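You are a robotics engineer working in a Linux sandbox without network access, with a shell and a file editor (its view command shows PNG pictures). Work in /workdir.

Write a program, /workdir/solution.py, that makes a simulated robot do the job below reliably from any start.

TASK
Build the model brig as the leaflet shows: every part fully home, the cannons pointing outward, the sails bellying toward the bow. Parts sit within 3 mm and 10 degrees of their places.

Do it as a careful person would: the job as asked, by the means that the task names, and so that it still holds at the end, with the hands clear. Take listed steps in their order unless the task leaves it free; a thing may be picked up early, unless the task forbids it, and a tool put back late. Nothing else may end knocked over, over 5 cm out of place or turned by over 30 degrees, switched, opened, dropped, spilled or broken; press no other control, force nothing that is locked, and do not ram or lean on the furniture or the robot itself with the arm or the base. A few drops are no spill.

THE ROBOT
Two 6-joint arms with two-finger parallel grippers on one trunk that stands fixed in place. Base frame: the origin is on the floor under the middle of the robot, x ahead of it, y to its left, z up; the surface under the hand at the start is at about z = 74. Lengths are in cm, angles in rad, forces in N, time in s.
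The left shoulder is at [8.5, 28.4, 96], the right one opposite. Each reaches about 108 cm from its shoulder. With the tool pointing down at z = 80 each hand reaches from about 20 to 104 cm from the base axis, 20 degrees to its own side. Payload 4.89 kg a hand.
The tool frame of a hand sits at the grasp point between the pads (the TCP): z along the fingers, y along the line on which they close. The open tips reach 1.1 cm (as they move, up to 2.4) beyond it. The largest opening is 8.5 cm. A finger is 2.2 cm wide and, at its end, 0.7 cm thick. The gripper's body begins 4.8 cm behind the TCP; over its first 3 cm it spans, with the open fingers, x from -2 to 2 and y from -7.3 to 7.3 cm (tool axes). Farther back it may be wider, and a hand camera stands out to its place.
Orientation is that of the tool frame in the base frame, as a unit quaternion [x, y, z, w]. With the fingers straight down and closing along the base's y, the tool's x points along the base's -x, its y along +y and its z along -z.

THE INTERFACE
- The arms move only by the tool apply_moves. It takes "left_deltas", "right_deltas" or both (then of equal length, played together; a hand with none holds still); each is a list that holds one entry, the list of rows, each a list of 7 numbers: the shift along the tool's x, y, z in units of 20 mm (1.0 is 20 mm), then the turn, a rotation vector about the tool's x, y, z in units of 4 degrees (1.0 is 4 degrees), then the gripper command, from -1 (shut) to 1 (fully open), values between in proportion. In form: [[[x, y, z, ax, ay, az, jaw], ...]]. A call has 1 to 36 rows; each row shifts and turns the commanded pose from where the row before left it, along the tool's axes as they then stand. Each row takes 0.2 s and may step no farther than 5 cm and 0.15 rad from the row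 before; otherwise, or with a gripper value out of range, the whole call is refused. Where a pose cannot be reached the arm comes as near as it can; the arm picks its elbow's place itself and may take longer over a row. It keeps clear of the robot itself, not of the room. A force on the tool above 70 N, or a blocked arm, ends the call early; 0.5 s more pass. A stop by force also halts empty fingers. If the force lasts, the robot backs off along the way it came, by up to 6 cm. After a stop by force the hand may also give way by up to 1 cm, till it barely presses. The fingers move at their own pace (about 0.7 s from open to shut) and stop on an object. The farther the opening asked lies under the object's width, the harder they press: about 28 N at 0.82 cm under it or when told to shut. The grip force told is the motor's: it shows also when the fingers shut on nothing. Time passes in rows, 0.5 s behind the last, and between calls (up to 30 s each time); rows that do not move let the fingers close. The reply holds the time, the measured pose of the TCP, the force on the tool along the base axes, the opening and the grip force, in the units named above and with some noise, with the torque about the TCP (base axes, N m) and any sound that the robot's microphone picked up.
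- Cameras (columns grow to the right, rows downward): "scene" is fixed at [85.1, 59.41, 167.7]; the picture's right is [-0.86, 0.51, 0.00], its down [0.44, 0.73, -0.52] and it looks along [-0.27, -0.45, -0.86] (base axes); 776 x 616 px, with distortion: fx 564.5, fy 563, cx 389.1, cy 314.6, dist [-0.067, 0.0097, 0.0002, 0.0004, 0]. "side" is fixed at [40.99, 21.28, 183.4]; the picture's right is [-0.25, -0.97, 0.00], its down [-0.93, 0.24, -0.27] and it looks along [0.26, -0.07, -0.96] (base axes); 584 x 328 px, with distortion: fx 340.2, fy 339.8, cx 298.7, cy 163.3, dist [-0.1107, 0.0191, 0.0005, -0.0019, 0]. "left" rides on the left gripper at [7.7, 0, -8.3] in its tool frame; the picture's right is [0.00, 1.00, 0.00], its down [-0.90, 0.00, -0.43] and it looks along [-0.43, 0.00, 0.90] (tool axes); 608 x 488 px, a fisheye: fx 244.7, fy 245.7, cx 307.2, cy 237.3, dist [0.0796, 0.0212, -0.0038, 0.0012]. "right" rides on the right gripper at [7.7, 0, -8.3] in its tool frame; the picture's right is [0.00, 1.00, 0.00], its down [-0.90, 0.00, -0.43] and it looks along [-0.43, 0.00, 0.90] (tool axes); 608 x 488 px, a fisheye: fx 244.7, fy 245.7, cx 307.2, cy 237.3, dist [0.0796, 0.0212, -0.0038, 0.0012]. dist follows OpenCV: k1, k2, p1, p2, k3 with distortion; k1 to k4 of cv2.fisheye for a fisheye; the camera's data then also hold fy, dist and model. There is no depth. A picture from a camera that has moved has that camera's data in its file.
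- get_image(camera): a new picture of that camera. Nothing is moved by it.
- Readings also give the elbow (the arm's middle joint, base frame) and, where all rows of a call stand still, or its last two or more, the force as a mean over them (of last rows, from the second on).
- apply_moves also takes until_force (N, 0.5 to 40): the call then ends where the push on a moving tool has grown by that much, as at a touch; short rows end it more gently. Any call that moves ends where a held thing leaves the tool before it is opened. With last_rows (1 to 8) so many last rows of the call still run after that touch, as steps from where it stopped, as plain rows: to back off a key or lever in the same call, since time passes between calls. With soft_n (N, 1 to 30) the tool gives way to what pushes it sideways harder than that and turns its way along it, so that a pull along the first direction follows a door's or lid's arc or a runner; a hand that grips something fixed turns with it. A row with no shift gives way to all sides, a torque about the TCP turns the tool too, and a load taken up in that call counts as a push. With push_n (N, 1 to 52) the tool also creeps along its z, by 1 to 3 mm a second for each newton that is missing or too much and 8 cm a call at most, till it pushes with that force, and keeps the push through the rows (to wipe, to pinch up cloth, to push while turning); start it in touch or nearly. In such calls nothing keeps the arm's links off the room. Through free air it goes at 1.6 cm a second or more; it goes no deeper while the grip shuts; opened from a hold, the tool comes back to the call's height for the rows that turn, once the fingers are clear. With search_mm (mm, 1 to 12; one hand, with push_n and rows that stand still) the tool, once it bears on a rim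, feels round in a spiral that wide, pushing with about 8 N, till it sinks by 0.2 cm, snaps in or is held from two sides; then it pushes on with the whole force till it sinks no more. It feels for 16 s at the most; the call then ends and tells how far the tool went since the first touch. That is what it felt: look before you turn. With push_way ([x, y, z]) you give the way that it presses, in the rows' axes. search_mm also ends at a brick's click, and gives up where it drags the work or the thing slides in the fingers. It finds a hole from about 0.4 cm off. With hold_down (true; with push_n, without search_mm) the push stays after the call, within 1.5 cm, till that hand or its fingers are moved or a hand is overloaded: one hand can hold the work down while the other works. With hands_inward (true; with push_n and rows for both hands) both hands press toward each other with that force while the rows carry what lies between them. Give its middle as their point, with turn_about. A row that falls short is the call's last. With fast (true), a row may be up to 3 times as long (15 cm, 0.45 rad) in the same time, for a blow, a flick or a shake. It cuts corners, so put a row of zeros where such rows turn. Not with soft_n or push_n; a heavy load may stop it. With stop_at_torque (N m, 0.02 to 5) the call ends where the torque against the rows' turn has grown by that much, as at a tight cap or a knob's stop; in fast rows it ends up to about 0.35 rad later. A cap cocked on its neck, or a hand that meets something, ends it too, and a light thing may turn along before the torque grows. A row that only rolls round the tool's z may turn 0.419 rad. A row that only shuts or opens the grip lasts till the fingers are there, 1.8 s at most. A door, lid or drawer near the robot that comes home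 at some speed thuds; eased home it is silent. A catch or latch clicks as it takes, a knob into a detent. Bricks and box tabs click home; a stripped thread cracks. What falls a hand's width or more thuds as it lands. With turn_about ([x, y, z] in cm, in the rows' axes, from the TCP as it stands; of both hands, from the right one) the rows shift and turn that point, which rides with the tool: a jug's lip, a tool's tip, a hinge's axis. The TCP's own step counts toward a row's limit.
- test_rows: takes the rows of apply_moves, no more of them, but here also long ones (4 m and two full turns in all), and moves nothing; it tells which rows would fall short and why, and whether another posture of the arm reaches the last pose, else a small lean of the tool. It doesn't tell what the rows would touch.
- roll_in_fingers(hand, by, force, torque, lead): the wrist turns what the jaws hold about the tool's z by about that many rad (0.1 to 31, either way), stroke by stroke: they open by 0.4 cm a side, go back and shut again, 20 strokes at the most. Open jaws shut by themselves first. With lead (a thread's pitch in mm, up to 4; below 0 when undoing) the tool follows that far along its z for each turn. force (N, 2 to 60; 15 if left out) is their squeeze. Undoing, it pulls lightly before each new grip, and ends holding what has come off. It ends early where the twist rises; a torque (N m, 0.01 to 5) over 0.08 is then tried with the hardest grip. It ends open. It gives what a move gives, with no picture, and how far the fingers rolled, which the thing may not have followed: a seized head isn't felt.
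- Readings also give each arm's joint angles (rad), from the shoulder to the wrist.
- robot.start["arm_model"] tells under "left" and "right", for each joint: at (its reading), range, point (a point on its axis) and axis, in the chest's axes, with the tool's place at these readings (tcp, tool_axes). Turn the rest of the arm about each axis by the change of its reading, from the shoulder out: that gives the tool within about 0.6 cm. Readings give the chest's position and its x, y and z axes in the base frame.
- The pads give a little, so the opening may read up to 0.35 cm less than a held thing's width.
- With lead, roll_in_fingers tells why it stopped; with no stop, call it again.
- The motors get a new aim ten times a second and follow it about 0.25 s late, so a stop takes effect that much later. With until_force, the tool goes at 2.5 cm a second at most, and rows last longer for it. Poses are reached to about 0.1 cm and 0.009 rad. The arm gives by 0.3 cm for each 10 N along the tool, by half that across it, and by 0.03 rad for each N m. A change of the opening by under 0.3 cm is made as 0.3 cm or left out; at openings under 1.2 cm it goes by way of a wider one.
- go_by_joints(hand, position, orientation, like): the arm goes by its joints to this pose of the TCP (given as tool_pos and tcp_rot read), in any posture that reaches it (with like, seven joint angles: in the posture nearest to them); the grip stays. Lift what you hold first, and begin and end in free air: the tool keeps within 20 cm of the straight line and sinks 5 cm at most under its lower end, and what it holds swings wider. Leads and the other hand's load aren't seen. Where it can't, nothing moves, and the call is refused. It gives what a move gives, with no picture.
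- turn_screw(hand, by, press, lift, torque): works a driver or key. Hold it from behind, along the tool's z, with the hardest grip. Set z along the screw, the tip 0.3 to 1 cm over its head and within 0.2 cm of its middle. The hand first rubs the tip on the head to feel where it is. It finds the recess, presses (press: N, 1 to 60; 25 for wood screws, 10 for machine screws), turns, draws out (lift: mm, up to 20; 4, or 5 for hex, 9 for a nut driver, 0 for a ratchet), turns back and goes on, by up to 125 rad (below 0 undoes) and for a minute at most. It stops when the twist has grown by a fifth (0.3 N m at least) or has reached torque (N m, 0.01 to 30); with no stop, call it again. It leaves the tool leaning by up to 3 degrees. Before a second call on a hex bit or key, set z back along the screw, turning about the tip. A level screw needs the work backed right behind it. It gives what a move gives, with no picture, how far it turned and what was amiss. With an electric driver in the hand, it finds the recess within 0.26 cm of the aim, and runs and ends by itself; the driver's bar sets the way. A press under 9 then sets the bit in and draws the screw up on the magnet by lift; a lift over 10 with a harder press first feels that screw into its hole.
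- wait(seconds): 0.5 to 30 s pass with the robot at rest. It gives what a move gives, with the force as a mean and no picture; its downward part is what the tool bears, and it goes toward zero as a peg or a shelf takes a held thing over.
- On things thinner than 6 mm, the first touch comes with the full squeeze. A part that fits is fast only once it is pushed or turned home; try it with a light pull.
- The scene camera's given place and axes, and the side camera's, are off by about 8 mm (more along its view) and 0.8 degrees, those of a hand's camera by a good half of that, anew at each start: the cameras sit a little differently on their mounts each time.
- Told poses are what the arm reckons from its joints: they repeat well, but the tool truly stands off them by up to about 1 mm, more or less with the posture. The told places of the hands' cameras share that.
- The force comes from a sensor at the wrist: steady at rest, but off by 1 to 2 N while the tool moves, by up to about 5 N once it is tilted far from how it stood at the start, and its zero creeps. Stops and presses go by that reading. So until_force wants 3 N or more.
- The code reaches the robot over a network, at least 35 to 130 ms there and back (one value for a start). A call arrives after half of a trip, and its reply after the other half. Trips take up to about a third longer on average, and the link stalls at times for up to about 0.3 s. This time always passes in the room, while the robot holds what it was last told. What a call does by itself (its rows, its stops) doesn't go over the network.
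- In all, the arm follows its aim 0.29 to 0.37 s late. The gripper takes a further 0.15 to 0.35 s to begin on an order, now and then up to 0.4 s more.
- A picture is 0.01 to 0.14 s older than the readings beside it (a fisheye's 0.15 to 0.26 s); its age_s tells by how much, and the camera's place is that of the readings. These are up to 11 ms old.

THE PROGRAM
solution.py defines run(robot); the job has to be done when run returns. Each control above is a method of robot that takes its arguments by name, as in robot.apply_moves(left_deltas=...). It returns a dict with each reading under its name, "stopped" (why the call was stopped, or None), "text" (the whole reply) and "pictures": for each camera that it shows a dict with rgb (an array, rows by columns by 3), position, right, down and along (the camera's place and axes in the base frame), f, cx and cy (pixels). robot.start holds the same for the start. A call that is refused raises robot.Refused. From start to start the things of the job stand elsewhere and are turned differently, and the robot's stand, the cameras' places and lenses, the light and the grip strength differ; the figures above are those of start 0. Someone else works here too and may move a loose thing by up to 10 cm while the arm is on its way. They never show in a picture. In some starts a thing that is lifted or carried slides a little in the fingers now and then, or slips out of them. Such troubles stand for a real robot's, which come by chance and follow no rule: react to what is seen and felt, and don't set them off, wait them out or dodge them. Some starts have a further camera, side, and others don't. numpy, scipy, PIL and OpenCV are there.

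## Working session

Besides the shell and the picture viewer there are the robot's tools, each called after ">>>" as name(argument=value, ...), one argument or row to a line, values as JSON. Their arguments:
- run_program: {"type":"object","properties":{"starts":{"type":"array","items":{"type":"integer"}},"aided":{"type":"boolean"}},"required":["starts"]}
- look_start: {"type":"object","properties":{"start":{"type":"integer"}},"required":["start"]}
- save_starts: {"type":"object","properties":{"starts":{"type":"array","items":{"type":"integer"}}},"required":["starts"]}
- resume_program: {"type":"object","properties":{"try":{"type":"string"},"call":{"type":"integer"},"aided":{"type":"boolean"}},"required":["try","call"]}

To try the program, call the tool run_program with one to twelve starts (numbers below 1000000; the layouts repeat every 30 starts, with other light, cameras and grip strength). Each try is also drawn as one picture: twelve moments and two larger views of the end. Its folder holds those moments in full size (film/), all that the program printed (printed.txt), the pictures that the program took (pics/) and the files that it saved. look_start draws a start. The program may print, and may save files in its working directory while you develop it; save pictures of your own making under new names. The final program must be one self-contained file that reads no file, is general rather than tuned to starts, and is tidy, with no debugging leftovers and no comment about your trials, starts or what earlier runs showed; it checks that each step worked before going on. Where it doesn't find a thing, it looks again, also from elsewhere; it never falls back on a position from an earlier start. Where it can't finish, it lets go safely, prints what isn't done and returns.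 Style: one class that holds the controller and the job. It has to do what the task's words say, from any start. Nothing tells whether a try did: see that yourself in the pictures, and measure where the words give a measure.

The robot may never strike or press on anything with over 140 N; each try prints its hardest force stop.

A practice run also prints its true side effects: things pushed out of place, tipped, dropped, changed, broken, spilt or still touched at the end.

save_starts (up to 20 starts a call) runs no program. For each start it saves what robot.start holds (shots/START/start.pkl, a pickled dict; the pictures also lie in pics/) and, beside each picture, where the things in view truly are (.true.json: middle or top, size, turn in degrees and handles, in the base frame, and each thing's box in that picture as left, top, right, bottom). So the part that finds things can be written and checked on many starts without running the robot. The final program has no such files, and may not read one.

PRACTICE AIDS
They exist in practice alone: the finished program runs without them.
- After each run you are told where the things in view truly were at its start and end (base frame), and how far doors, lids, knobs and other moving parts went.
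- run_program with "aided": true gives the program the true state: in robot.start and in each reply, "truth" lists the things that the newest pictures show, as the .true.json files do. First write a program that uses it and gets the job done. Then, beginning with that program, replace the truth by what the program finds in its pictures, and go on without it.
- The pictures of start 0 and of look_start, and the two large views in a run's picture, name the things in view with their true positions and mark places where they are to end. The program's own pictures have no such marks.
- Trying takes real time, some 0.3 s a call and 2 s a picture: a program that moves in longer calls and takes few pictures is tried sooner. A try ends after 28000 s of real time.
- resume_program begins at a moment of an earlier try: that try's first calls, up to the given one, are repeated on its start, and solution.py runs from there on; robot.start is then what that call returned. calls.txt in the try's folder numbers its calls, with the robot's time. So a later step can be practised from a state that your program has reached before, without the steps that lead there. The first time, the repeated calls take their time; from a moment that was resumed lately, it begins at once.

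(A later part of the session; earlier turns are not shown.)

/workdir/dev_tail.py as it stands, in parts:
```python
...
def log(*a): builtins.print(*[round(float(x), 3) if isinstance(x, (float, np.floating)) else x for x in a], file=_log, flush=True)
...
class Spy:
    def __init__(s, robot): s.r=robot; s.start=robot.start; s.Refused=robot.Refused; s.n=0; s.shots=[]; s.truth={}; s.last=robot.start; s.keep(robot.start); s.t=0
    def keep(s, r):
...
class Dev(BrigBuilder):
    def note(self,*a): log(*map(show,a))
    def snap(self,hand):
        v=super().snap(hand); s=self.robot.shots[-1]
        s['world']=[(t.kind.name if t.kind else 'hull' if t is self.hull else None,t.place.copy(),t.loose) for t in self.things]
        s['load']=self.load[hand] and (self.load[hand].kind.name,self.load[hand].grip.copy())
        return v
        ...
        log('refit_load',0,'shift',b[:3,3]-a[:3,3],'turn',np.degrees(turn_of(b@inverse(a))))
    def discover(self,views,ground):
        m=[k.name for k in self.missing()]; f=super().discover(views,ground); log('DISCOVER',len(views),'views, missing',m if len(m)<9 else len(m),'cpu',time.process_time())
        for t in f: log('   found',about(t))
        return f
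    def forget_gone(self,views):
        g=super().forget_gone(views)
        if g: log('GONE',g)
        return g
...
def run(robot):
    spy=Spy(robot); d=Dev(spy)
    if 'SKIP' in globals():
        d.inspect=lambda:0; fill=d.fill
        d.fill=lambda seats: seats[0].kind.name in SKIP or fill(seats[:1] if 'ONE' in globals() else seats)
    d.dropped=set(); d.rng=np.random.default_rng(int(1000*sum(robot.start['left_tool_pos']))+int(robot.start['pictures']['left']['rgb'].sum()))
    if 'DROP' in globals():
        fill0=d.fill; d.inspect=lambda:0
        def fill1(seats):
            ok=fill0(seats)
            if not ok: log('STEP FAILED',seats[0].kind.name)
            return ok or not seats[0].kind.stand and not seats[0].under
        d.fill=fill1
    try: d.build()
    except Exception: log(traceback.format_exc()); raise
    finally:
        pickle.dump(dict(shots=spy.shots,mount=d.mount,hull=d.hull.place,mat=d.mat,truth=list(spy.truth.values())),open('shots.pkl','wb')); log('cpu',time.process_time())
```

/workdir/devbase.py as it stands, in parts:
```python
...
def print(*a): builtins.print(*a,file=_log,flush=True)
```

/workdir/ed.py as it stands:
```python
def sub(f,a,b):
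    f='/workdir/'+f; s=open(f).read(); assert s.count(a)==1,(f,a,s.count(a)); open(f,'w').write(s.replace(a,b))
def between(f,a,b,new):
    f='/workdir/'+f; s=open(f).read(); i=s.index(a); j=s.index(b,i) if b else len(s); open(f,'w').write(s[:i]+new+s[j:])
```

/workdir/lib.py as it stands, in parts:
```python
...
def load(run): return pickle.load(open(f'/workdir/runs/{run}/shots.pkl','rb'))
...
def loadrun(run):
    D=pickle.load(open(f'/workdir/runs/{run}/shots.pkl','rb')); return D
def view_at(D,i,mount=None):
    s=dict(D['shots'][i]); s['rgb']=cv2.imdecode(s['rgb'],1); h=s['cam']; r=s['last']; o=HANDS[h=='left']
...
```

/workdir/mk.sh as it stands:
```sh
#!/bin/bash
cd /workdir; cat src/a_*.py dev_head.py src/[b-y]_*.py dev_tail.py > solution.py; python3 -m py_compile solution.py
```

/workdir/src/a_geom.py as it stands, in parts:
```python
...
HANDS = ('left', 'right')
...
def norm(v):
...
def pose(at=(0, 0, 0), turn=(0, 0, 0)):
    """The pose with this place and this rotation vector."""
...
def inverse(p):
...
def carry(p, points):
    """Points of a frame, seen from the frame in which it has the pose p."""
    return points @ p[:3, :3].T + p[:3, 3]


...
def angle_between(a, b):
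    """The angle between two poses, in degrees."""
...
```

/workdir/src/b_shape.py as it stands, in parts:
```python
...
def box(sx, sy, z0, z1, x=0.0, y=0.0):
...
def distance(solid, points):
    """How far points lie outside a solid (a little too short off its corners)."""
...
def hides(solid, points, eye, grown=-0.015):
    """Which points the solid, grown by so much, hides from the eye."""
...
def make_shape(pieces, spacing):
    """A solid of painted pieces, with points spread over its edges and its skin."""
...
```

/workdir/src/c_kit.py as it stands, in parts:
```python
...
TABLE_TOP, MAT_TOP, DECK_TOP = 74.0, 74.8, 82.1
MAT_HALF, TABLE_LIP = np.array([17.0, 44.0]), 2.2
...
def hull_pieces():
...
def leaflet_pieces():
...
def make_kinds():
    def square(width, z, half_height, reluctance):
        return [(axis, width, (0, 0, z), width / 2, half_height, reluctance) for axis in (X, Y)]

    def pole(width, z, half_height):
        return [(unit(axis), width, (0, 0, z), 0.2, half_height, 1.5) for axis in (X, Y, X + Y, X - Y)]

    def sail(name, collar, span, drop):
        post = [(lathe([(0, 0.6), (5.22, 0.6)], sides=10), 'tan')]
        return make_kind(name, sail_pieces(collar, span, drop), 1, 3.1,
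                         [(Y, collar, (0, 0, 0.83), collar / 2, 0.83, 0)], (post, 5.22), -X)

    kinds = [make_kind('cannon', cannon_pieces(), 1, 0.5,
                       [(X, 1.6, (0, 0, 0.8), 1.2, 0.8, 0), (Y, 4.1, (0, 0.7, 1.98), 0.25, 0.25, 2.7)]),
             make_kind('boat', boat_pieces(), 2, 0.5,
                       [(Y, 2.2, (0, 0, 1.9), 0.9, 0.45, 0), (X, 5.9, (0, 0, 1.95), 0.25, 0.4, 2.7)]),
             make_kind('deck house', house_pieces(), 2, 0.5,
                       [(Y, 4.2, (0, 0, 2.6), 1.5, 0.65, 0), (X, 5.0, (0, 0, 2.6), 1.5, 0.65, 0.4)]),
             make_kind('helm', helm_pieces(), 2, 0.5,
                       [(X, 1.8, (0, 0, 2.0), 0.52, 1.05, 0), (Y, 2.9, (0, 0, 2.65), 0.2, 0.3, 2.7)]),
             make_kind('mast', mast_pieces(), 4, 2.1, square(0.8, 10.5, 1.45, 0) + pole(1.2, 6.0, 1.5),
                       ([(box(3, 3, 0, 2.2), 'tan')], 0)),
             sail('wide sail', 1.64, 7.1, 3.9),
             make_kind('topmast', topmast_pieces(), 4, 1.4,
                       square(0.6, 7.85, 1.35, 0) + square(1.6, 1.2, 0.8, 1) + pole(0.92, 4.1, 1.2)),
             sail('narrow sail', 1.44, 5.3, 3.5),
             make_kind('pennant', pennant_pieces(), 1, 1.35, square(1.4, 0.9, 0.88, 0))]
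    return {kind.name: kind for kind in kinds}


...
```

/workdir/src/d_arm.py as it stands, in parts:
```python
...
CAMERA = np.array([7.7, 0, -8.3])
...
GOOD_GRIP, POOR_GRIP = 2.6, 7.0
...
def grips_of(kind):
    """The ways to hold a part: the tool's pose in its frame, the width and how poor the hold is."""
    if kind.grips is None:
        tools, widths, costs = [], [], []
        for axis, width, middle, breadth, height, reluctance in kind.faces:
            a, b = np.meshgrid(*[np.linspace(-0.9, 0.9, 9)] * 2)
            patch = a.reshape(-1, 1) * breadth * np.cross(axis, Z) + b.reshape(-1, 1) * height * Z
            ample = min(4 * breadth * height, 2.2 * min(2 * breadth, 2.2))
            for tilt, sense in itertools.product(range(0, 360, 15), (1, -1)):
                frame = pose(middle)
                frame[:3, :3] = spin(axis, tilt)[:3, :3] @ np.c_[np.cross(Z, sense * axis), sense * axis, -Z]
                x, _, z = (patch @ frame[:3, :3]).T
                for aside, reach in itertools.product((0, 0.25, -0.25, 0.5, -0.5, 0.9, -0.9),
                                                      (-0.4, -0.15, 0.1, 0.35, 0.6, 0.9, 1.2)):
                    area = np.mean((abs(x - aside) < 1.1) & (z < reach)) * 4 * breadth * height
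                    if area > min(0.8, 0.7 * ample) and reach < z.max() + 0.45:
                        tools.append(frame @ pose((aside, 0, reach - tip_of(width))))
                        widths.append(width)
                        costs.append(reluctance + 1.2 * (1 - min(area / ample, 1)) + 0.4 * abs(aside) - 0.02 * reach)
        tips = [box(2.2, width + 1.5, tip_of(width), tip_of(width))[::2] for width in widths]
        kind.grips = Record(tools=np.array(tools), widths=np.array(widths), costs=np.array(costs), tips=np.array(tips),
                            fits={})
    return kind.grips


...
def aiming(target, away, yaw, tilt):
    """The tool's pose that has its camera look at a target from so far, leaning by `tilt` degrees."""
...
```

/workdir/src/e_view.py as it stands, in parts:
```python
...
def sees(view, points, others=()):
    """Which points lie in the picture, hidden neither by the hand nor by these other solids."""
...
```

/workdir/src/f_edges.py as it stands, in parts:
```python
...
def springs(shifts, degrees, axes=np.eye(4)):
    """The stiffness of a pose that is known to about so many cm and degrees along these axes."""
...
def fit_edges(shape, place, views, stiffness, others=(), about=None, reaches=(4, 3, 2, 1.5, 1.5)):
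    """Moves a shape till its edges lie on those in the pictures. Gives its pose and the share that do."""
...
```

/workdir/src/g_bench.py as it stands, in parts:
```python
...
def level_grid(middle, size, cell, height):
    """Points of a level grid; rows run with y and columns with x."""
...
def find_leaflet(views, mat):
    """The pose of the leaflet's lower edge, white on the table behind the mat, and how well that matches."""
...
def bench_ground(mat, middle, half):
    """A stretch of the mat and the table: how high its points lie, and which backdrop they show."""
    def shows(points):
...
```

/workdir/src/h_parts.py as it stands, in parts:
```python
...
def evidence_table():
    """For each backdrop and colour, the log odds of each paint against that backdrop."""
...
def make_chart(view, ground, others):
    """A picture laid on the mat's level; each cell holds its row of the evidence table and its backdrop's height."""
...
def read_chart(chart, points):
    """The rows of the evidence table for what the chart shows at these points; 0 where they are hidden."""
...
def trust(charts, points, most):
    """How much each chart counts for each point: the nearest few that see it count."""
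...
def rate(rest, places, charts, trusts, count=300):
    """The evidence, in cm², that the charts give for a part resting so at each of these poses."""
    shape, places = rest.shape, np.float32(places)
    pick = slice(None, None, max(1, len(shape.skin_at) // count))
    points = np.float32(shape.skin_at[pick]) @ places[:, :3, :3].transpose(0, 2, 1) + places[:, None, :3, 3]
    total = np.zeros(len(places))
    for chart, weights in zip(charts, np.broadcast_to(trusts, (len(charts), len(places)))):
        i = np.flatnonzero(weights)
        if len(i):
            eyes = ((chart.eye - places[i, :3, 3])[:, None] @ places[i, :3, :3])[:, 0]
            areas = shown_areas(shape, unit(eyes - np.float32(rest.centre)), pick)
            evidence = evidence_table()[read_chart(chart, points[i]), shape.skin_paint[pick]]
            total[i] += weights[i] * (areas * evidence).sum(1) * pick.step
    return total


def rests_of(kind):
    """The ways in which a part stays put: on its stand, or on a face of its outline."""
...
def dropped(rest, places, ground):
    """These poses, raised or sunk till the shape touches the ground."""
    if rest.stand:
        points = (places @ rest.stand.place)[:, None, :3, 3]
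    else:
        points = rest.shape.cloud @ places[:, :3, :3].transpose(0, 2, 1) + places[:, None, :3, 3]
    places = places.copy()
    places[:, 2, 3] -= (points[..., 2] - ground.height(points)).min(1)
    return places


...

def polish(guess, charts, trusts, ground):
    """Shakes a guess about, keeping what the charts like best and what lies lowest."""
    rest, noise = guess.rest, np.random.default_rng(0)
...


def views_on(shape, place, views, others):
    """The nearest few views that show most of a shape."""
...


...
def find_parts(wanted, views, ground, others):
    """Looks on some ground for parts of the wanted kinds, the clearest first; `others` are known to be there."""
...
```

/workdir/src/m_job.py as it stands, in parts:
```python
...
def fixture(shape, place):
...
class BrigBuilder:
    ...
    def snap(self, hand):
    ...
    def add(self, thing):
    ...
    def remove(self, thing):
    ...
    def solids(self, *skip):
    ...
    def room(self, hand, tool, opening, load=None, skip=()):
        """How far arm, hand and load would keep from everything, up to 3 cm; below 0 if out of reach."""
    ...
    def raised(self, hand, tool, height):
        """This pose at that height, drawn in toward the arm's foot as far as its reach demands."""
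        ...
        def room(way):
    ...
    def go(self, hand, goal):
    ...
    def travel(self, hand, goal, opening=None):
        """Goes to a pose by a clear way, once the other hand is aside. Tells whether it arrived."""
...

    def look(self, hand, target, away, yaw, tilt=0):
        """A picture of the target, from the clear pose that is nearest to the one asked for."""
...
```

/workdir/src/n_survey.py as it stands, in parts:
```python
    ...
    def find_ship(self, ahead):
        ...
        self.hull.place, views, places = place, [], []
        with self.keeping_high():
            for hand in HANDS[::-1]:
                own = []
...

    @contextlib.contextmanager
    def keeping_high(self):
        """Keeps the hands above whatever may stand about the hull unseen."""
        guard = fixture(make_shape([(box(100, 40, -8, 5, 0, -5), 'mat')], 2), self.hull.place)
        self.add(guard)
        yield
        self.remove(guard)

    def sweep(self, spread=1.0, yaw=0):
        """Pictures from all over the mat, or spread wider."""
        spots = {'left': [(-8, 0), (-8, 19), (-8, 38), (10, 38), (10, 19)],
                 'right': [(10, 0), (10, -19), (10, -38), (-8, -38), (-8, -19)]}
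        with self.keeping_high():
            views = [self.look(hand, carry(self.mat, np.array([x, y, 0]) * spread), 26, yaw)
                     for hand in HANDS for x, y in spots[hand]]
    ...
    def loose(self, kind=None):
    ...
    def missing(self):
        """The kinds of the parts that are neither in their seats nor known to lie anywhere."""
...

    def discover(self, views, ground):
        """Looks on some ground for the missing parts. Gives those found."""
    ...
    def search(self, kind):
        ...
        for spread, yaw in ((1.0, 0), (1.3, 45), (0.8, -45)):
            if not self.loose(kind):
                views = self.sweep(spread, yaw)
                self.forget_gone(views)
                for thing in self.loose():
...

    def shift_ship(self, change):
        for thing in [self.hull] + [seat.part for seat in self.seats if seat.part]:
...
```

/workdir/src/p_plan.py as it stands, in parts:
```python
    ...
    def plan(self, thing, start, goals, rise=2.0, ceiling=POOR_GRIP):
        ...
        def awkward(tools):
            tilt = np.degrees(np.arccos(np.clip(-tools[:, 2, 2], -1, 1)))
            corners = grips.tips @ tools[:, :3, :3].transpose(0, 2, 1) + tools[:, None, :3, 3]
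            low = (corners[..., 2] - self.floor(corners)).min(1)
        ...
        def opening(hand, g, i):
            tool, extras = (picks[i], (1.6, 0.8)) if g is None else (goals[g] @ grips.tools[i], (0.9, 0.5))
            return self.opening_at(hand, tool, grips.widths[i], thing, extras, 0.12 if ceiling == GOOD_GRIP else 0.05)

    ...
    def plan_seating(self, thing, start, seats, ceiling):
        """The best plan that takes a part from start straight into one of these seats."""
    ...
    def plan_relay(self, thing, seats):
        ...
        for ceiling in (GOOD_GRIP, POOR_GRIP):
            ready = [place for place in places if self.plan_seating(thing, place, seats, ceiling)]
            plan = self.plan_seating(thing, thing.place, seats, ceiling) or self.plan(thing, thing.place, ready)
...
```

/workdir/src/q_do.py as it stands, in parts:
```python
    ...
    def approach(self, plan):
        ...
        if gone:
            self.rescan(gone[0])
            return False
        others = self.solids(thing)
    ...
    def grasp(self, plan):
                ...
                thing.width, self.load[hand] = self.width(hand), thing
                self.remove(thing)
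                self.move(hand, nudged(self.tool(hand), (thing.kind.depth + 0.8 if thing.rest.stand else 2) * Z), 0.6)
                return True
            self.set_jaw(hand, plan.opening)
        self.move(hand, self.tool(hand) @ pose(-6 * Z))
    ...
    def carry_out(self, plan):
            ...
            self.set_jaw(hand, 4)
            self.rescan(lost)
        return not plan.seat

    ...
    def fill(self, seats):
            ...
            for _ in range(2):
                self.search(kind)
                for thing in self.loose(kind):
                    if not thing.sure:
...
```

View /workdir/o.png

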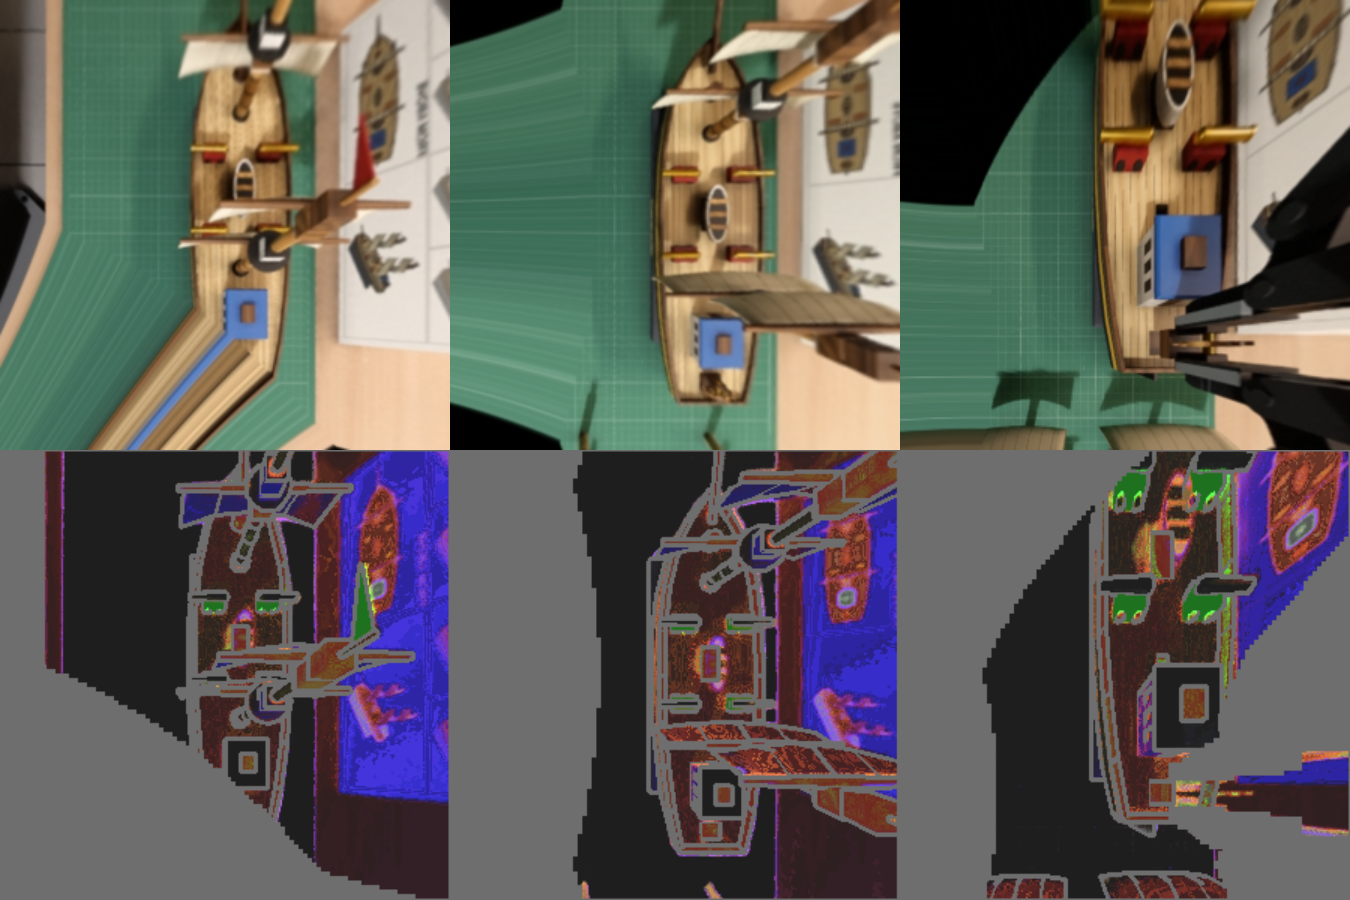

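```bash
cd /workdir && cat > src/i_stray.py <<'EOF'
def distinct(kind, places, scores, most):
    """The best of these poses, leaving out those that lie much like a better one."""
    probes = [carry(variant, kind.shape.middle + 0.7 * kind.shape.radius * np.eye(3)) for variant in kind.variants]
    marks = np.array([probe @ places[:, :3, :3].transpose(0, 2, 1) + places[:, None, :3, 3] for probe in probes])
    kept, left = [], np.argsort(-scores)[:30 * most]
    while len(left) and len(kept) < most:
        kept.append(left[0])
        left = left[norm(marks[:, left] - marks[0, left[0]]).max(2).min(0) > 0.35 * kind.shape.radius]
    return places[kept]


def find_stray(kind, views, ground, others):
    """Looks for a part that may lie anyhow: on the deck, or propped up by something. None if none shows."""
    charts, noise = [make_chart(view, ground, others) for view in views], np.random.default_rng(0)
    rest, shape, trusts = rests_of(kind)[0], kind.shape, np.full((len(views), 1), 1 / len(views))
    floor = level_grid((ground.low + ground.high) / 2, ground.high - ground.low, 0.5, 0).reshape(-1, 3)
    floor[:, 2] = ground.height(floor)
    props = np.vstack([floor] + [carry(place, other.cloud) for other, place in others])
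    spots = props[((props[:, :2] > ground.low) & (props[:, :2] < ground.high)).all(1)].repeat(4, 0)
    spots = np.float32(spots + noise.uniform((-0.4, -0.4, 0.2), (0.4, 0.4, 3), spots.shape))
    odds = evidence_table()[:, np.unique(shape.skin_paint)].max(1)
    weights = np.mean([np.minimum(odds[read_chart(chart, spots)], 2) for chart in charts], 0, float).clip(0.01) ** 4
    count = 20000
    places = np.repeat(np.eye(4)[None], count, 0)
    places[:, :3, :3] = Rotation.from_quat(noise.normal(size=(count, 4))).as_matrix()
    places[:, :3, 3] = (noise.choice(spots, count, p=weights / weights.sum())
                        - (places[:, :3, :3] @ noise.choice(shape.skin_at, count)[..., None])[..., 0])
    scores = np.hstack([rate(rest, batch, charts, trusts, 90) for batch in np.split(places, 10)])
    for most, size, tries in ((300, 0.6, 25), (200, 0.5, 25), (120, 0.4, 30), (80, 0.3, 30), (50, 0.2, 40), (30, 0.12, 50)):
        shaken = np.array([shaken_about(place, rest, size, tries, (1, 1, 1), noise) for place in distinct(kind, places, scores, most)])
        scores = np.array([rate(rest, batch, charts, trusts, 150) for batch in shaken])
        places, scores = shaken[range(len(shaken)), scores.argmax(1)], scores.max(1)
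    things, near = [], KDTree(props)
    for place in distinct(kind, places, scores, 12):
        place, share = fit_edges(shape, place, views, springs((0.3, 0.3, 0.3), (8, 8, 8)), others, reaches=(6, 4, 3, 2, 1.5))
        score, points = rate(rest, place[None], charts, trusts)[0], carry(place, shape.cloud)
        sunk = max([(ground.height(points) - points[:, 2]).max()]
                   + [-distance(other, carry(inverse(at), points)).min() for other, at in others])
        things.append(Record(kind=kind, shape=shape, place=place, loose=True, upright=False, rest=rest, sure=False,
                             views=views, share=share, score=score, merit=score * (0.1 + share), sunk=sunk, air=near.query(points)[0].min()))
    return things


EOF
python3 - <<'EOF'
from ed import *
between('src/h_parts.py','def polish(','def views_on(','''def shaken_about(place, rest, size, count, turning, noise):
    """A pose, and others that are shifted and turned about the outer axes by about so many cm."""
    shifts, turns = noise.normal(size=(2, count, 3)) * size * (np.arange(count) > 0)[:, None]
    about, places = carry(place, rest.centre), np.repeat(place[None], count, 0)
    turns = Rotation.from_rotvec(turns * turning / rest.wide).as_matrix()
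    places[:, :3, :3] = turns @ place[:3, :3]
    places[:, :3, 3] = about + shifts + turns @ (place[:3, 3] - about)
    return places


def polish(guess, charts, trusts, ground):
    """Shakes a guess about, keeping what the charts like best and what lies lowest."""
    rest, noise = guess.rest, np.random.default_rng(0)
    guess.on_edge = np.ptp(ground.height(carry(guess.place, 1.2 * rest.shape.corners))) > 0 and not rest.stand
    for size in (0.4, 0.3, 0.2, 0.12) + (0.3, 0.2, 0.12) * bool(guess.on_edge):
        places = shaken_about(guess.place, rest, size, 50, (guess.on_edge, guess.on_edge, 1.3), noise)
        places = dropped(rest, places, ground)
        scores = rate(rest, places, charts, trusts)
        best = (scores - 4 * (places[:, 2, :3] @ rest.centre + places[:, 2, 3])).argmax()
        guess.place, guess.score = places[best], scores[best]


''')
# dev: shots in small files
sub('dev_tail.py',"""        pickle.dump(dict(shots=spy.shots,""","""        for i in range(0,len(spy.shots),60): pickle.dump(spy.shots[i:i+60],open(f'shots{i//60:02d}.pkl','wb'))
        pickle.dump(dict(shots=[],""")
sub('lib.py',"'rb')); return D\n","""'rb'))
    for f in sorted(glob.glob(f'/workdir/runs/{run}/shots[0-9]*.pkl')): D['shots']+=pickle.load(open(f,'rb'))
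    return D
""")
sub('dev_tail.py',"else 'hull' if t is self.hull else None,t.place.copy(),t.loose) for t in self.things]","else 'hull' if t is self.hull else None,t.place.copy(),t.loose) for t in self.things]\n        s['fixtures']=[(t.shape.pieces,t.place.copy()) for t in self.things if not t.kind and t is not self.hull and t.shape.pieces[0][1]!='mat']")
EOF
cat > t35.py <<'EOF'
from devlib import *
import re
kinds=make_kinds(); hs=make_shape(hull_pieces(),0.5); ls=make_shape(leaflet_pieces(),1.2)
for r in ('014_start44',):
    D=loadrun(r); n=len(D['shots']); V=[view_at(D,i) for i in range(n-3,n)]
    l=find_leaflet([view_at(D,i) for i in range(20)],D['mat'])[0]
    W=[(k,p) for k,p,_ in V[0].s['world'] if k]
    for k,p in W:
        if k not in ('cannon','boat','helm','deck house'): continue
        oth=[(hs if a=='hull' else kinds[a].shape,q) for a,q in W if q is not p]+[(ls,l)]
        t=time.process_time(); T=find_stray(kinds[k],V,bench_ground(D['mat'],p[:3,3]+(3,3,0),15),oth); t=time.process_time()-t
        T.sort(key=lambda x:-x.merit)
        print(k,f'{t:.1f}s',' | '.join(f'sc{x.score:.1f} sh{x.share:.2f} sunk{x.sunk:.1f} air{x.air:.1f} d{norm(carry(x.place,x.shape.middle)-carry(p,x.shape.middle)):.1f} a{min(angle_between(x.place@v,p) for v in x.kind.variants):.0f}' for x in T[:4]))
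EOF
python3 t35.py
```

```text
cannon 2.1s sc7.5 sh0.47 sunk1.0 air0.1 d0.4 a7 | sc7.3 sh0.40 sunk1.3 air0.0 d0.8 a14 | sc5.7 sh0.46 sunk1.4 air0.0 d1.5 a177 | sc6.5 sh0.38 sunk1.7 air0.1 d0.7 a26
cannon 1.7s sc5.2 sh0.50 sunk0.5 air0.0 d0.2 a4 | sc3.4 sh0.44 sunk1.6 air0.1 d1.1 a18 | sc3.0 sh0.46 sunk1.5 air0.1 d0.8 a32 | sc2.7 sh0.45 sunk1.5 air0.1 d0.9 a158
cannon 1.8s sc5.4 sh0.48 sunk1.3 air0.1 d0.7 a9 | sc5.0 sh0.48 sunk0.6 air0.1 d0.1 a23 | sc5.0 sh0.42 sunk1.5 air0.1 d0.6 a18 | sc4.9 sh0.41 sunk1.1 air0.1 d0.7 a173
cannon 1.8s sc10.3 sh0.54 sunk0.4 air0.2 d0.2 a5 | sc10.5 sh0.50 sunk0.5 air0.1 d0.2 a5 | sc5.3 sh0.45 sunk2.0 air0.1 d1.5 a33 | sc5.6 sh0.41 sunk1.4 air0.1 d0.4 a179
boat 2.3s sc18.1 sh0.42 sunk1.8 air0.1 d24.2 a133 | sc15.3 sh0.50 sunk2.1 air0.1 d23.6 a132 | sc17.5 sh0.40 sunk2.2 air0.2 d22.9 a79 | sc18.1 sh0.36 sunk1.2 air0.0 d22.3 a153
deck house 3.5s sc41.6 sh0.62 sunk0.5 air0.1 d0.1 a2 | sc39.3 sh0.53 sunk0.9 air0.0 d0.4 a13 | sc38.4 sh0.48 sunk0.5 air0.0 d0.8 a16 | sc34.3 sh0.45 sunk0.8 air0.0 d0.8 a23
helm 2.3s sc6.7 sh0.47 sunk2.3 air0.1 d22.7 a148 | sc7.1 sh0.29 sunk-0.1 air0.3 d20.9 a118 | sc5.9 sh0.35 sunk1.4 air0.2 d22.4 a78 | sc4.7 sh0.39 sunk3.0 air0.2 d23.4 a119
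```

```bash
cd /workdir && cat > src/i_stray.py <<'EOF'
def distinct(kind, places, scores, most):
    """The best of these poses, leaving out those that lie much like a better one."""
    probes = kind.shape.middle + 0.7 * kind.shape.radius * np.eye(3)
    marks = np.array([carry(places @ variant, probes) for variant in kind.variants])
    kept, left = [], np.argsort(-scores)[:30 * most]
    while len(left) and len(kept) < most:
        kept.append(left[0])
        left = left[norm(marks[:, left] - marks[0, left[0]]).max(2).min(0) > 0.35 * kind.shape.radius]
    return places[kept]


def footing(shape, places, ground, others):
    """For poses near each other: 1 where the shape just touches something, down to 0.4 where it floats or sinks in."""
    points = carry(places, shape.cloud[::len(shape.cloud) // 60])
    depth = ground.height(points) - points[..., 2]
    for other, place in others:
        if norm(points[0] - carry(place, other.middle)).min() < other.radius + 2:
            outside = distance(other, carry(inverse(place), points.reshape(-1, 3)))
            depth = np.maximum(depth, -outside.reshape(depth.shape))
    return np.interp(abs(depth.max(1) - 0.05), (0.35, 1.2), (1, 0.4))


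def scattered(shape, charts, ground, others, count, noise):
    """Poses at random, with the shape's skin on spots over the bench and the things that show its colours."""
    floor = level_grid((ground.low + ground.high) / 2, ground.high - ground.low, 0.5, TABLE_TOP).reshape(-1, 3)
    spots = np.vstack([floor] + [carry(place, other.cloud) for other, place in others])
    spots = spots[((spots[:, :2] > ground.low) & (spots[:, :2] < ground.high)).all(1)].repeat(4, 0)
    spots = np.float32(spots + noise.uniform((-0.4, -0.4, 0.2), (0.4, 0.4, 3.5), spots.shape))
    odds = evidence_table()[:, np.unique(shape.skin_paint)].max(1)
    weights = np.mean([np.minimum(odds[read_chart(chart, spots)], 2) for chart in charts], 0, float).clip(0.01) ** 4
    places = np.repeat(np.eye(4)[None], count, 0)
    places[:, :3, :3] = Rotation.from_quat(noise.normal(size=(count, 4))).as_matrix()
    places[:, :3, 3] = (noise.choice(spots, count, p=weights / weights.sum())
                        - carry(places, noise.choice(shape.skin_at, (count, 1)))[:, 0])
    return places


def stray_candidates(kind, views, ground, others):
    charts, noise = [make_chart(view, ground, others) for view in views], np.random.default_rng(0)
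    rest, shape = rests_of(kind)[0], kind.shape

    def merit(places):
        return rate(rest, places, charts, 1 / len(charts), 150) * footing(shape, places, ground, others)

    places = scattered(shape, charts, ground, others, 20000, noise)
    scores = np.hstack([rate(rest, batch, charts, 1, 90) for batch in np.split(places, 10)])
    for most, size in ((300, 0.6), (200, 0.5), (140, 0.4), (100, 0.4), (80, 0.3), (60, 0.3), (50, 0.2), (30, 0.12)):
        broods = np.array([shaken_about(place, rest, size, 30, 1, noise) for place in distinct(kind, places, scores, most)])
        scores = np.array([merit(brood) for brood in broods])
        places, scores = broods[range(len(broods)), scores.argmax(1)], scores.max(1)
    things = []
    for place in distinct(kind, places, scores, 12):
        place, share = fit_edges(shape, place, views, springs([0.3] * 3, [8] * 3), others, reaches=(6, 4, 3, 2, 1.5))
        score = merit(place[None])[0]
        things.append(Record(kind=kind, shape=shape, place=place, loose=True, upright=False, rest=rest, sure=False,
                             views=views, share=share, score=score, merit=score * (0.1 + share)))
    return things


def find_stray(kind, views, ground, others):
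    """Looks for a part that may lie anyhow: on the deck, or propped up by something. None if none shows."""
    things = stray_candidates(kind, views, ground, others)
    best = max(things, key=lambda thing: thing.merit)
    return best if best.share > 0.3 and best.score > 2 else None


EOF
python3 - <<'EOF'
from ed import *
sub('src/a_geom.py','''    """Points of a frame, seen from the frame in which it has the pose p."""
    return points @ p[:3, :3].T + p[:3, 3]
''','''    """Points of a frame, seen from the frame in which it has the pose p, or each of a stack of poses."""
    return points @ p[..., :3, :3].swapaxes(-1, -2) + (p[:3, 3] if p.ndim == 2 else p[:, None, :3, 3])
''')
sub('src/h_parts.py',"points = np.float32(shape.skin_at[pick]) @ places[:, :3, :3].transpose(0, 2, 1) + places[:, None, :3, 3]","points = carry(places, np.float32(shape.skin_at[pick]))")
sub('src/h_parts.py','''    if rest.stand:
        points = (places @ rest.stand.place)[:, None, :3, 3]
    else:
        points = rest.shape.cloud @ places[:, :3, :3].transpose(0, 2, 1) + places[:, None, :3, 3]
    places = places.copy()
''','''    points, places = carry(places, rest.stand.place[None, :3, 3] if rest.stand else rest.shape.cloud), places.copy()
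''')
sub('src/p_plan.py',"corners = grips.tips @ tools[:, :3, :3].transpose(0, 2, 1) + tools[:, None, :3, 3]","corners = carry(tools, grips.tips)")
# extra grips from bottom to top
sub('src/d_arm.py','''            patch = a.reshape(-1, 1) * breadth * np.cross(axis, Z) + b.reshape(-1, 1) * height * Z
''','''            up = X if axis[2] else Z
            patch = a.reshape(-1, 1) * breadth * np.cross(axis, up) + b.reshape(-1, 1) * height * up
''')
sub('src/d_arm.py',"np.c_[np.cross(Z, sense * axis), sense * axis, -Z]","np.c_[np.cross(up, sense * axis), sense * axis, -up]")
sub('src/c_kit.py',"(Y, 4.1, (0, 0.7, 1.98), 0.25, 0.25, 2.7)]","(Y, 4.1, (0, 0.7, 1.98), 0.25, 0.25, 2.7),\n                        (Z, 2.37, (0, 0, 1.19), 0.9, 0.3, 2.7)]")
sub('src/c_kit.py',"(X, 5.9, (0, 0, 1.95), 0.25, 0.4, 2.7)]","(X, 5.9, (0, 0, 1.95), 0.25, 0.4, 2.7),\n                        (Z, 2.4, (0, 0, 1.2), 0.8, 1.5, 2.7)]")
sub('src/c_kit.py',"(X, 5.0, (0, 0, 2.6), 1.5, 0.65, 0.4)]","(X, 5.0, (0, 0, 2.6), 1.5, 0.65, 0.4),\n                        (Z, 3.65, (0, 0, 1.85), 0.7, 0.9, 2.7)]")
sub('src/c_kit.py',"(Y, 2.9, (0, 0, 2.65), 0.2, 0.3, 2.7)]","(Y, 2.9, (0, 0, 2.65), 0.2, 0.3, 2.7),\n                        (Z, 4.0, (0, 0, 2.0), 0.3, 0.3, 2.7)]")
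sub('src/c_kit.py',"[(Y, collar, (0, 0, 0.83), collar / 2, 0.83, 0)], (post, 5.22), -X)","[(Y, collar, (0, 0, 0.83), collar / 2, 0.83, 0),\n                          (Z, 1.66, (0, 0, 0.83), collar / 2, collar / 2, 2.7)], (post, 5.22), -X)")
sub('src/p_plan.py',"if self.plan_seating(thing, place, seats, ceiling)]","if self.plan_seating(thing, place, seats, ceiling - 0.3)]")
sub('src/p_plan.py',"0.12 if ceiling == GOOD_GRIP else 0.05","0.12 if ceiling <= GOOD_GRIP else 0.05")
# looks
between('src/m_job.py','    def look(self',None,'''    def look(self, hand, target, away, yaw, tilt=0, past=()):
        """A picture of the target, from the clear pose that is nearest to the one asked for and sees past these solids."""
        poses = []
        for turn, lean, more in itertools.product((0, 25, -25, 50, -50), (0, 12, 24, 36, -12, -24), (0, 4, 8, 14)):
            tool = aiming(target, away + more, yaw + turn, tilt + lean)
            hidden = any(hides(solid, carry(inverse(place), target[None]), carry(inverse(place) @ tool, CAMERA), 0.2)[0]
                         for solid, place in past)
            poses.append((abs(turn) / 25 + abs(lean) / 12 + more / 4 + 10 * hidden, tool))
        for _, tool in sorted(poses, key=lambda entry: entry[0]):
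            if self.room(hand, tool, self.jaw[hand]) > 2.5 and self.travel(hand, tool):
                return self.snap(hand)
        return None

''')
between('src/n_survey.py','    @contextlib.contextmanager','    def sweep(','''    @contextlib.contextmanager
    def keeping_high(self, kind=None):
        """Keeps the hands above whatever may stand about the hull unseen, and above a part of this kind on its deck."""
        height = np.clip(kind.shape.corners[:, 2].max() if kind else 0, 5, None)
        guard = fixture(make_shape([(box(100, 40, -8, 5, 0, -5), 'mat'), (box(40, 10, 4, height + 0.1), 'mat')], 2),
                        self.hull.place)
        for hand in HANDS:
            if self.tool(hand)[2, 3] < DECK_TOP + height + 5:
                self.go(hand, self.raised(hand, self.tool(hand), DECK_TOP + height + 6))
        self.add(guard)
        yield
        self.remove(guard)

''')
sub('src/n_survey.py','''    def sweep(self, spread=1.0, yaw=0):''','''    def sweep(self, spread=1.0, yaw=0, kind=None):''')
sub('src/n_survey.py','''        with self.keeping_high():
            views = [self.look(hand, carry(self.mat''','''        with self.keeping_high(kind):
            views = [self.look(hand, carry(self.mat''')
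between('src/n_survey.py','    def discover(','    def shift_ship(','''    def lacks(self, kind):
        return any(other is kind for other in self.missing())

    def discover(self, views, ground, kind=None):
        """Looks on some ground for the missing parts; one of this kind may also lie anyhow. Gives those found."""
        found = find_parts(self.missing(), views, ground, self.solids()) if views and self.missing() else []
        rival = min((thing for thing in found if thing.kind is kind), key=lambda thing: thing.share, default=None)
        if len(views) > 1 and self.lacks(kind) and not (rival and rival.share > 0.5):
            plain = [(thing.rest.shape, thing.place) for thing in found if thing is not rival]
            stray = find_stray(kind, views, ground, self.solids() + plain)
            self.note('stray', stray and (stray.score, stray.share), rival and (rival.score, rival.share))
            if stray and not (rival and stray.merit < 1.25 * rival.merit):
                found = [thing for thing in found if thing is not rival] + [stray]
        for thing in found:
            self.add(thing)
            stand = thing.rest.stand
            if stand and not any(shape is stand.shape and norm(place[:2, 3] - thing.place[:2, 3]) < 1.5
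                                 for shape, place in self.solids()):
                self.add(fixture(stand.shape, thing.place @ stand.place))
        return found

    def forget_gone(self, views):
        """Forgets the loose parts whose places these pictures show to be bare. Gives those parts."""
        gone = []
        for thing in self.loose():
            centre = carry(thing.place, thing.rest.centre)
            near = [view for view in views if norm(view.pose[:3, 3] - centre) < 35 and sees(view, centre[None])[0]]
            if near:
                charts = [make_chart(view, bench_ground(self.mat, centre, 0), self.solids(thing)) for view in near]
                if rate(thing.rest, thing.place[None], charts, trust(charts, np.float32([centre]), 4))[0] < -1.5:
                    self.remove(thing)
                    gone.append(thing)
        return gone

    def pictures(self, point, stances, past=()):
        """Pictures about a point from these stances (offset, distance, yaw, tilt), by the nearer hand if it can."""
        for hand in sorted(HANDS, key=lambda hand: norm(self.tool(hand)[:3, 3] - point)):
            views = list(filter(None, [self.look(hand, point + offset, *stance, past) for offset, *stance in stances]))
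            if len(views) > 1:
                break
        return views

    def look_round(self, point, away, tilt, past=()):
        """Pictures of a spot from three sides."""
        return self.pictures(point, [(0, away, yaw, tilt) for yaw in (-55, 0, 55)], past)

    def examine(self, thing):
        """Looks closely at a part whose lie is in doubt, and finds it anew."""
        centre = carry(thing.place, thing.rest.centre)
        views = self.look_round(centre, 12 + 1.5 * thing.shape.radius, 33, self.solids(thing))
        self.remove(thing)
        found = self.discover(views, bench_ground(self.mat, centre, 7), thing.kind)
        for other in found:
            other.sure = True
        if not any(other.kind is thing.kind for other in found):
            self.rescan(centre, thing.kind)

    def rescan(self, point, kind):
        """Looks afresh at everything about a spot, where a part of this kind may have got to."""
        point = np.array([*point[:2], MAT_TOP])
        stances = [((-4, -4, 0), 26, 25, 15), ((9, -8, 0), 26, 60, 0), ((9, 8, 0), 26, -60, 0), ((-4, 4, 0), 26, -25, 15)]
        with self.keeping_high(kind):
            views = self.pictures(point, stances)
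        self.forget_gone(views)
        self.discover(views, bench_ground(self.mat, point, 17), kind)

    def search(self, kind):
        """Looks for a part of this kind all over the bench, ever wider, and closely along the ship."""
        for spread, yaw in ((1.0, 0), (1.3, 45), (0.8, -45)):
            if self.lacks(kind):
                views = self.sweep(spread, yaw, kind)
                self.forget_gone(views)
                for thing in self.loose():
                    if spread > 1 and not thing.sure:
                        self.remove(thing)
                self.discover(views, bench_ground(self.mat, self.mat[:3, 3], MAT_HALF + 20))
            for x in (-9, 9, 28, -28):
                if self.lacks(kind):
                    self.rescan(carry(self.hull.place, spread * x * X), kind)

''')
sub('src/q_do.py',"            self.rescan(gone[0])\n","            self.rescan(gone[0].place[:3, 3], gone[0].kind)\n")
sub('src/q_do.py',"            self.rescan(lost)\n","            self.rescan(lost, thing.kind)\n            self.search(thing.kind)\n")
sub('src/q_do.py','''            else:
                self.remove(thing)
            return not thing.loose''','''            else:
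                self.remove(thing)
                self.rescan(thing.place[:3, 3], thing.kind)
            return not thing.loose''')
sub('src/q_do.py','''                self.search(kind)
''','''                if not self.loose(kind):
                    self.search(kind)
''')
sub('src/q_do.py',"(thing.kind.depth + 0.8 if thing.rest.stand else 2) * Z","max(thing.kind.depth + 0.8, 2) * Z")
sub('dev_tail.py','''    def discover(self,views,ground):
        m=[k.name for k in self.missing()]; f=super().discover(views,ground); log(''','''    def discover(self,views,ground,kind=None):
        m=[k.name for k in self.missing()]
        self.robot.cases.append(dict(views=[v.n for v in views],low=ground.low,high=ground.high,kind=kind and kind.name,missing=m,mat=self.mat,world=[(t.kind.name if t.kind else t.shape.pieces,t.place) for t in self.things]))
        f=super().discover(views,ground,kind); log(''')
sub('dev_tail.py',"log('DISCOVER',len(views),","log('DISCOVER',len(views),'views, case',len(self.robot.cases)-1,")
sub('dev_tail.py',"s.shots=[];","s.shots=[]; s.cases=[];")
sub('dev_tail.py',"v=super().snap(hand);","v=super().snap(hand); v.n=len(self.robot.shots)-1;")
sub('dev_tail.py',"dict(shots=[],","dict(shots=[],cases=spy.cases,")
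sub('dev_tail.py',"if g: log('GONE',g)","if g: log('GONE',[about(t) for t in g])")
between('dev_tail.py',"        s['fixtures']","        s['load']","")
EOF
sed -i 's/T=find_stray/T=stray_candidates/' t35.py; python3 - <<'EOF'
s=open('/workdir/t35.py').read().replace(" sunk{x.sunk:.1f} air{x.air:.1f}","").replace("(3,3,0),15)","(0,0,0),7)"); open('/workdir/t35.py','w').write(s)
EOF
python3 t35.py; bash det.sh
```

```text
cannon 5.6s sc9.2 sh0.57 d0.2 a5 | sc8.3 sh0.50 d0.1 a7 | sc6.2 sh0.39 d0.3 a171 | sc6.2 sh0.35 d0.9 a166
cannon 5.4s sc4.8 sh0.51 d0.1 a10 | sc4.8 sh0.49 d1.4 a180 | sc3.5 sh0.44 d1.3 a176 | sc3.5 sh0.43 d0.9 a175
cannon 5.4s sc7.4 sh0.62 d0.2 a1 | sc7.2 sh0.62 d0.2 a3 | sc7.2 sh0.58 d0.2 a6 | sc7.1 sh0.50 d0.1 a23
cannon 5.6s sc11.8 sh0.54 d0.2 a5 | sc5.8 sh0.38 d1.2 a54 | sc5.0 sh0.40 d0.5 a175 | sc5.0 sh0.36 d0.5 a179
boat 5.0s sc2.6 sh0.74 d0.2 a6 | sc2.7 sh0.53 d1.0 a163 | sc4.3 sh0.19 d20.3 a126 | sc4.1 sh0.18 d20.2 a96
deck house 5.2s sc43.6 sh0.62 d0.1 a2 | sc37.1 sh0.32 d1.2 a91 | sc34.7 sh0.28 d2.3 a56 | sc23.4 sh0.42 d0.9 a29
helm 4.1s sc0.6 sh0.34 d1.0 a104 | sc0.4 sh0.32 d0.5 a71 | sc0.3 sh0.39 d0.9 a85 | sc0.3 sh0.50 d2.5 a47
012_start33 cpu 31.3 n 17 unsure 4 extra [('pennant', [61.0, -15.0, 75.0], 1.0, 10, 0.54)] 
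      pennant tilt 0/76 ang 177 d [-0.01  0.66  0.44] sc 8 sh 0.46 sure False
012_start35 cpu 13.8 n 17 unsure 3 extra [('pennant', [50.0, -40.0, 75.0], 1.0, 9, 0.4)]
012_start42 cpu 13.2 n 17 unsure 5 extra [('cannon', [83.0, 36.0, 74.0], 0.95, 17, 0.48), ('pennant', [51.0, -32.0, 75.0], 1.0, 10, 0.48)] 
      MISSED cannon [83.9, 35.4, 75.4] 21
012_start45 cpu 22.1 n 17 unsure 3 extra [('pennant', [85.0, -39.0, 75.0], 1.0, 10, 0.53)]
012_start50 cpu 16.9 n 17 unsure 5 extra [('pennant', [53.0, -15.0, 75.0], 1.0, 7, 0.43)] 
      cannon tilt 0/9 ang 9 d [0.12 0.22 0.06] sc 13 sh 0.47 sure False
012_start56 cpu 13.4 n 17 unsure 5 extra [('pennant', [53.0, -41.0, 75.0], 1.0, 10, 0.41)]
014_start37 cpu 12.7 n 17 unsure 4 extra [('pennant', [51.0, -39.0, 75.0], 1.0, 8, 0.55)]
018_start32 cpu 12.8 n 17 unsure 5 extra [('wide sail', [91.0, -10.0, 79.0], 1.0, 64, 0.39), ('pennant', [61.0, -41.0, 75.0], 1.0, 10, 0.53)] 
      MISSED wide sail [73.0, 31.2, 78.9] 2
012_start34 cpu 17.4 n 17 unsure 2 extra [('pennant', [53.0, -25.0, 75.0], 1.0, 9, 0.49)]
012_start36 cpu 12.6 n 17 unsure 2 extra [('pennant', [58.0, -44.0, 75.0], 1.0, 11, 0.55)]
012_start44 cpu 13.8 n 17 unsure 3 extra [('pennant', [61.0, -21.0, 75.0], 1.0, 10, 0.52)]
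012_start47 cpu 12.4 n 17 unsure 4 extra [('pennant', [81.0, -18.0, 75.0], 1.0, 11, 0.63)]
012_start53 cpu 13.8 n 17 unsure 4 extra [('pennant', [64.0, -46.0, 75.0], 1.0, 9, 0.4)]
012_start58 cpu 12.5 n 17 unsure 5 extra [('pennant', [63.0, -49.0, 75.0], 1.0, 8, 0.57)]
018_start31 cpu 12.9 n 17 unsure 3 extra [('pennant', [57.0, -16.0, 75.0], 1.0, 9, 0.57)]
```

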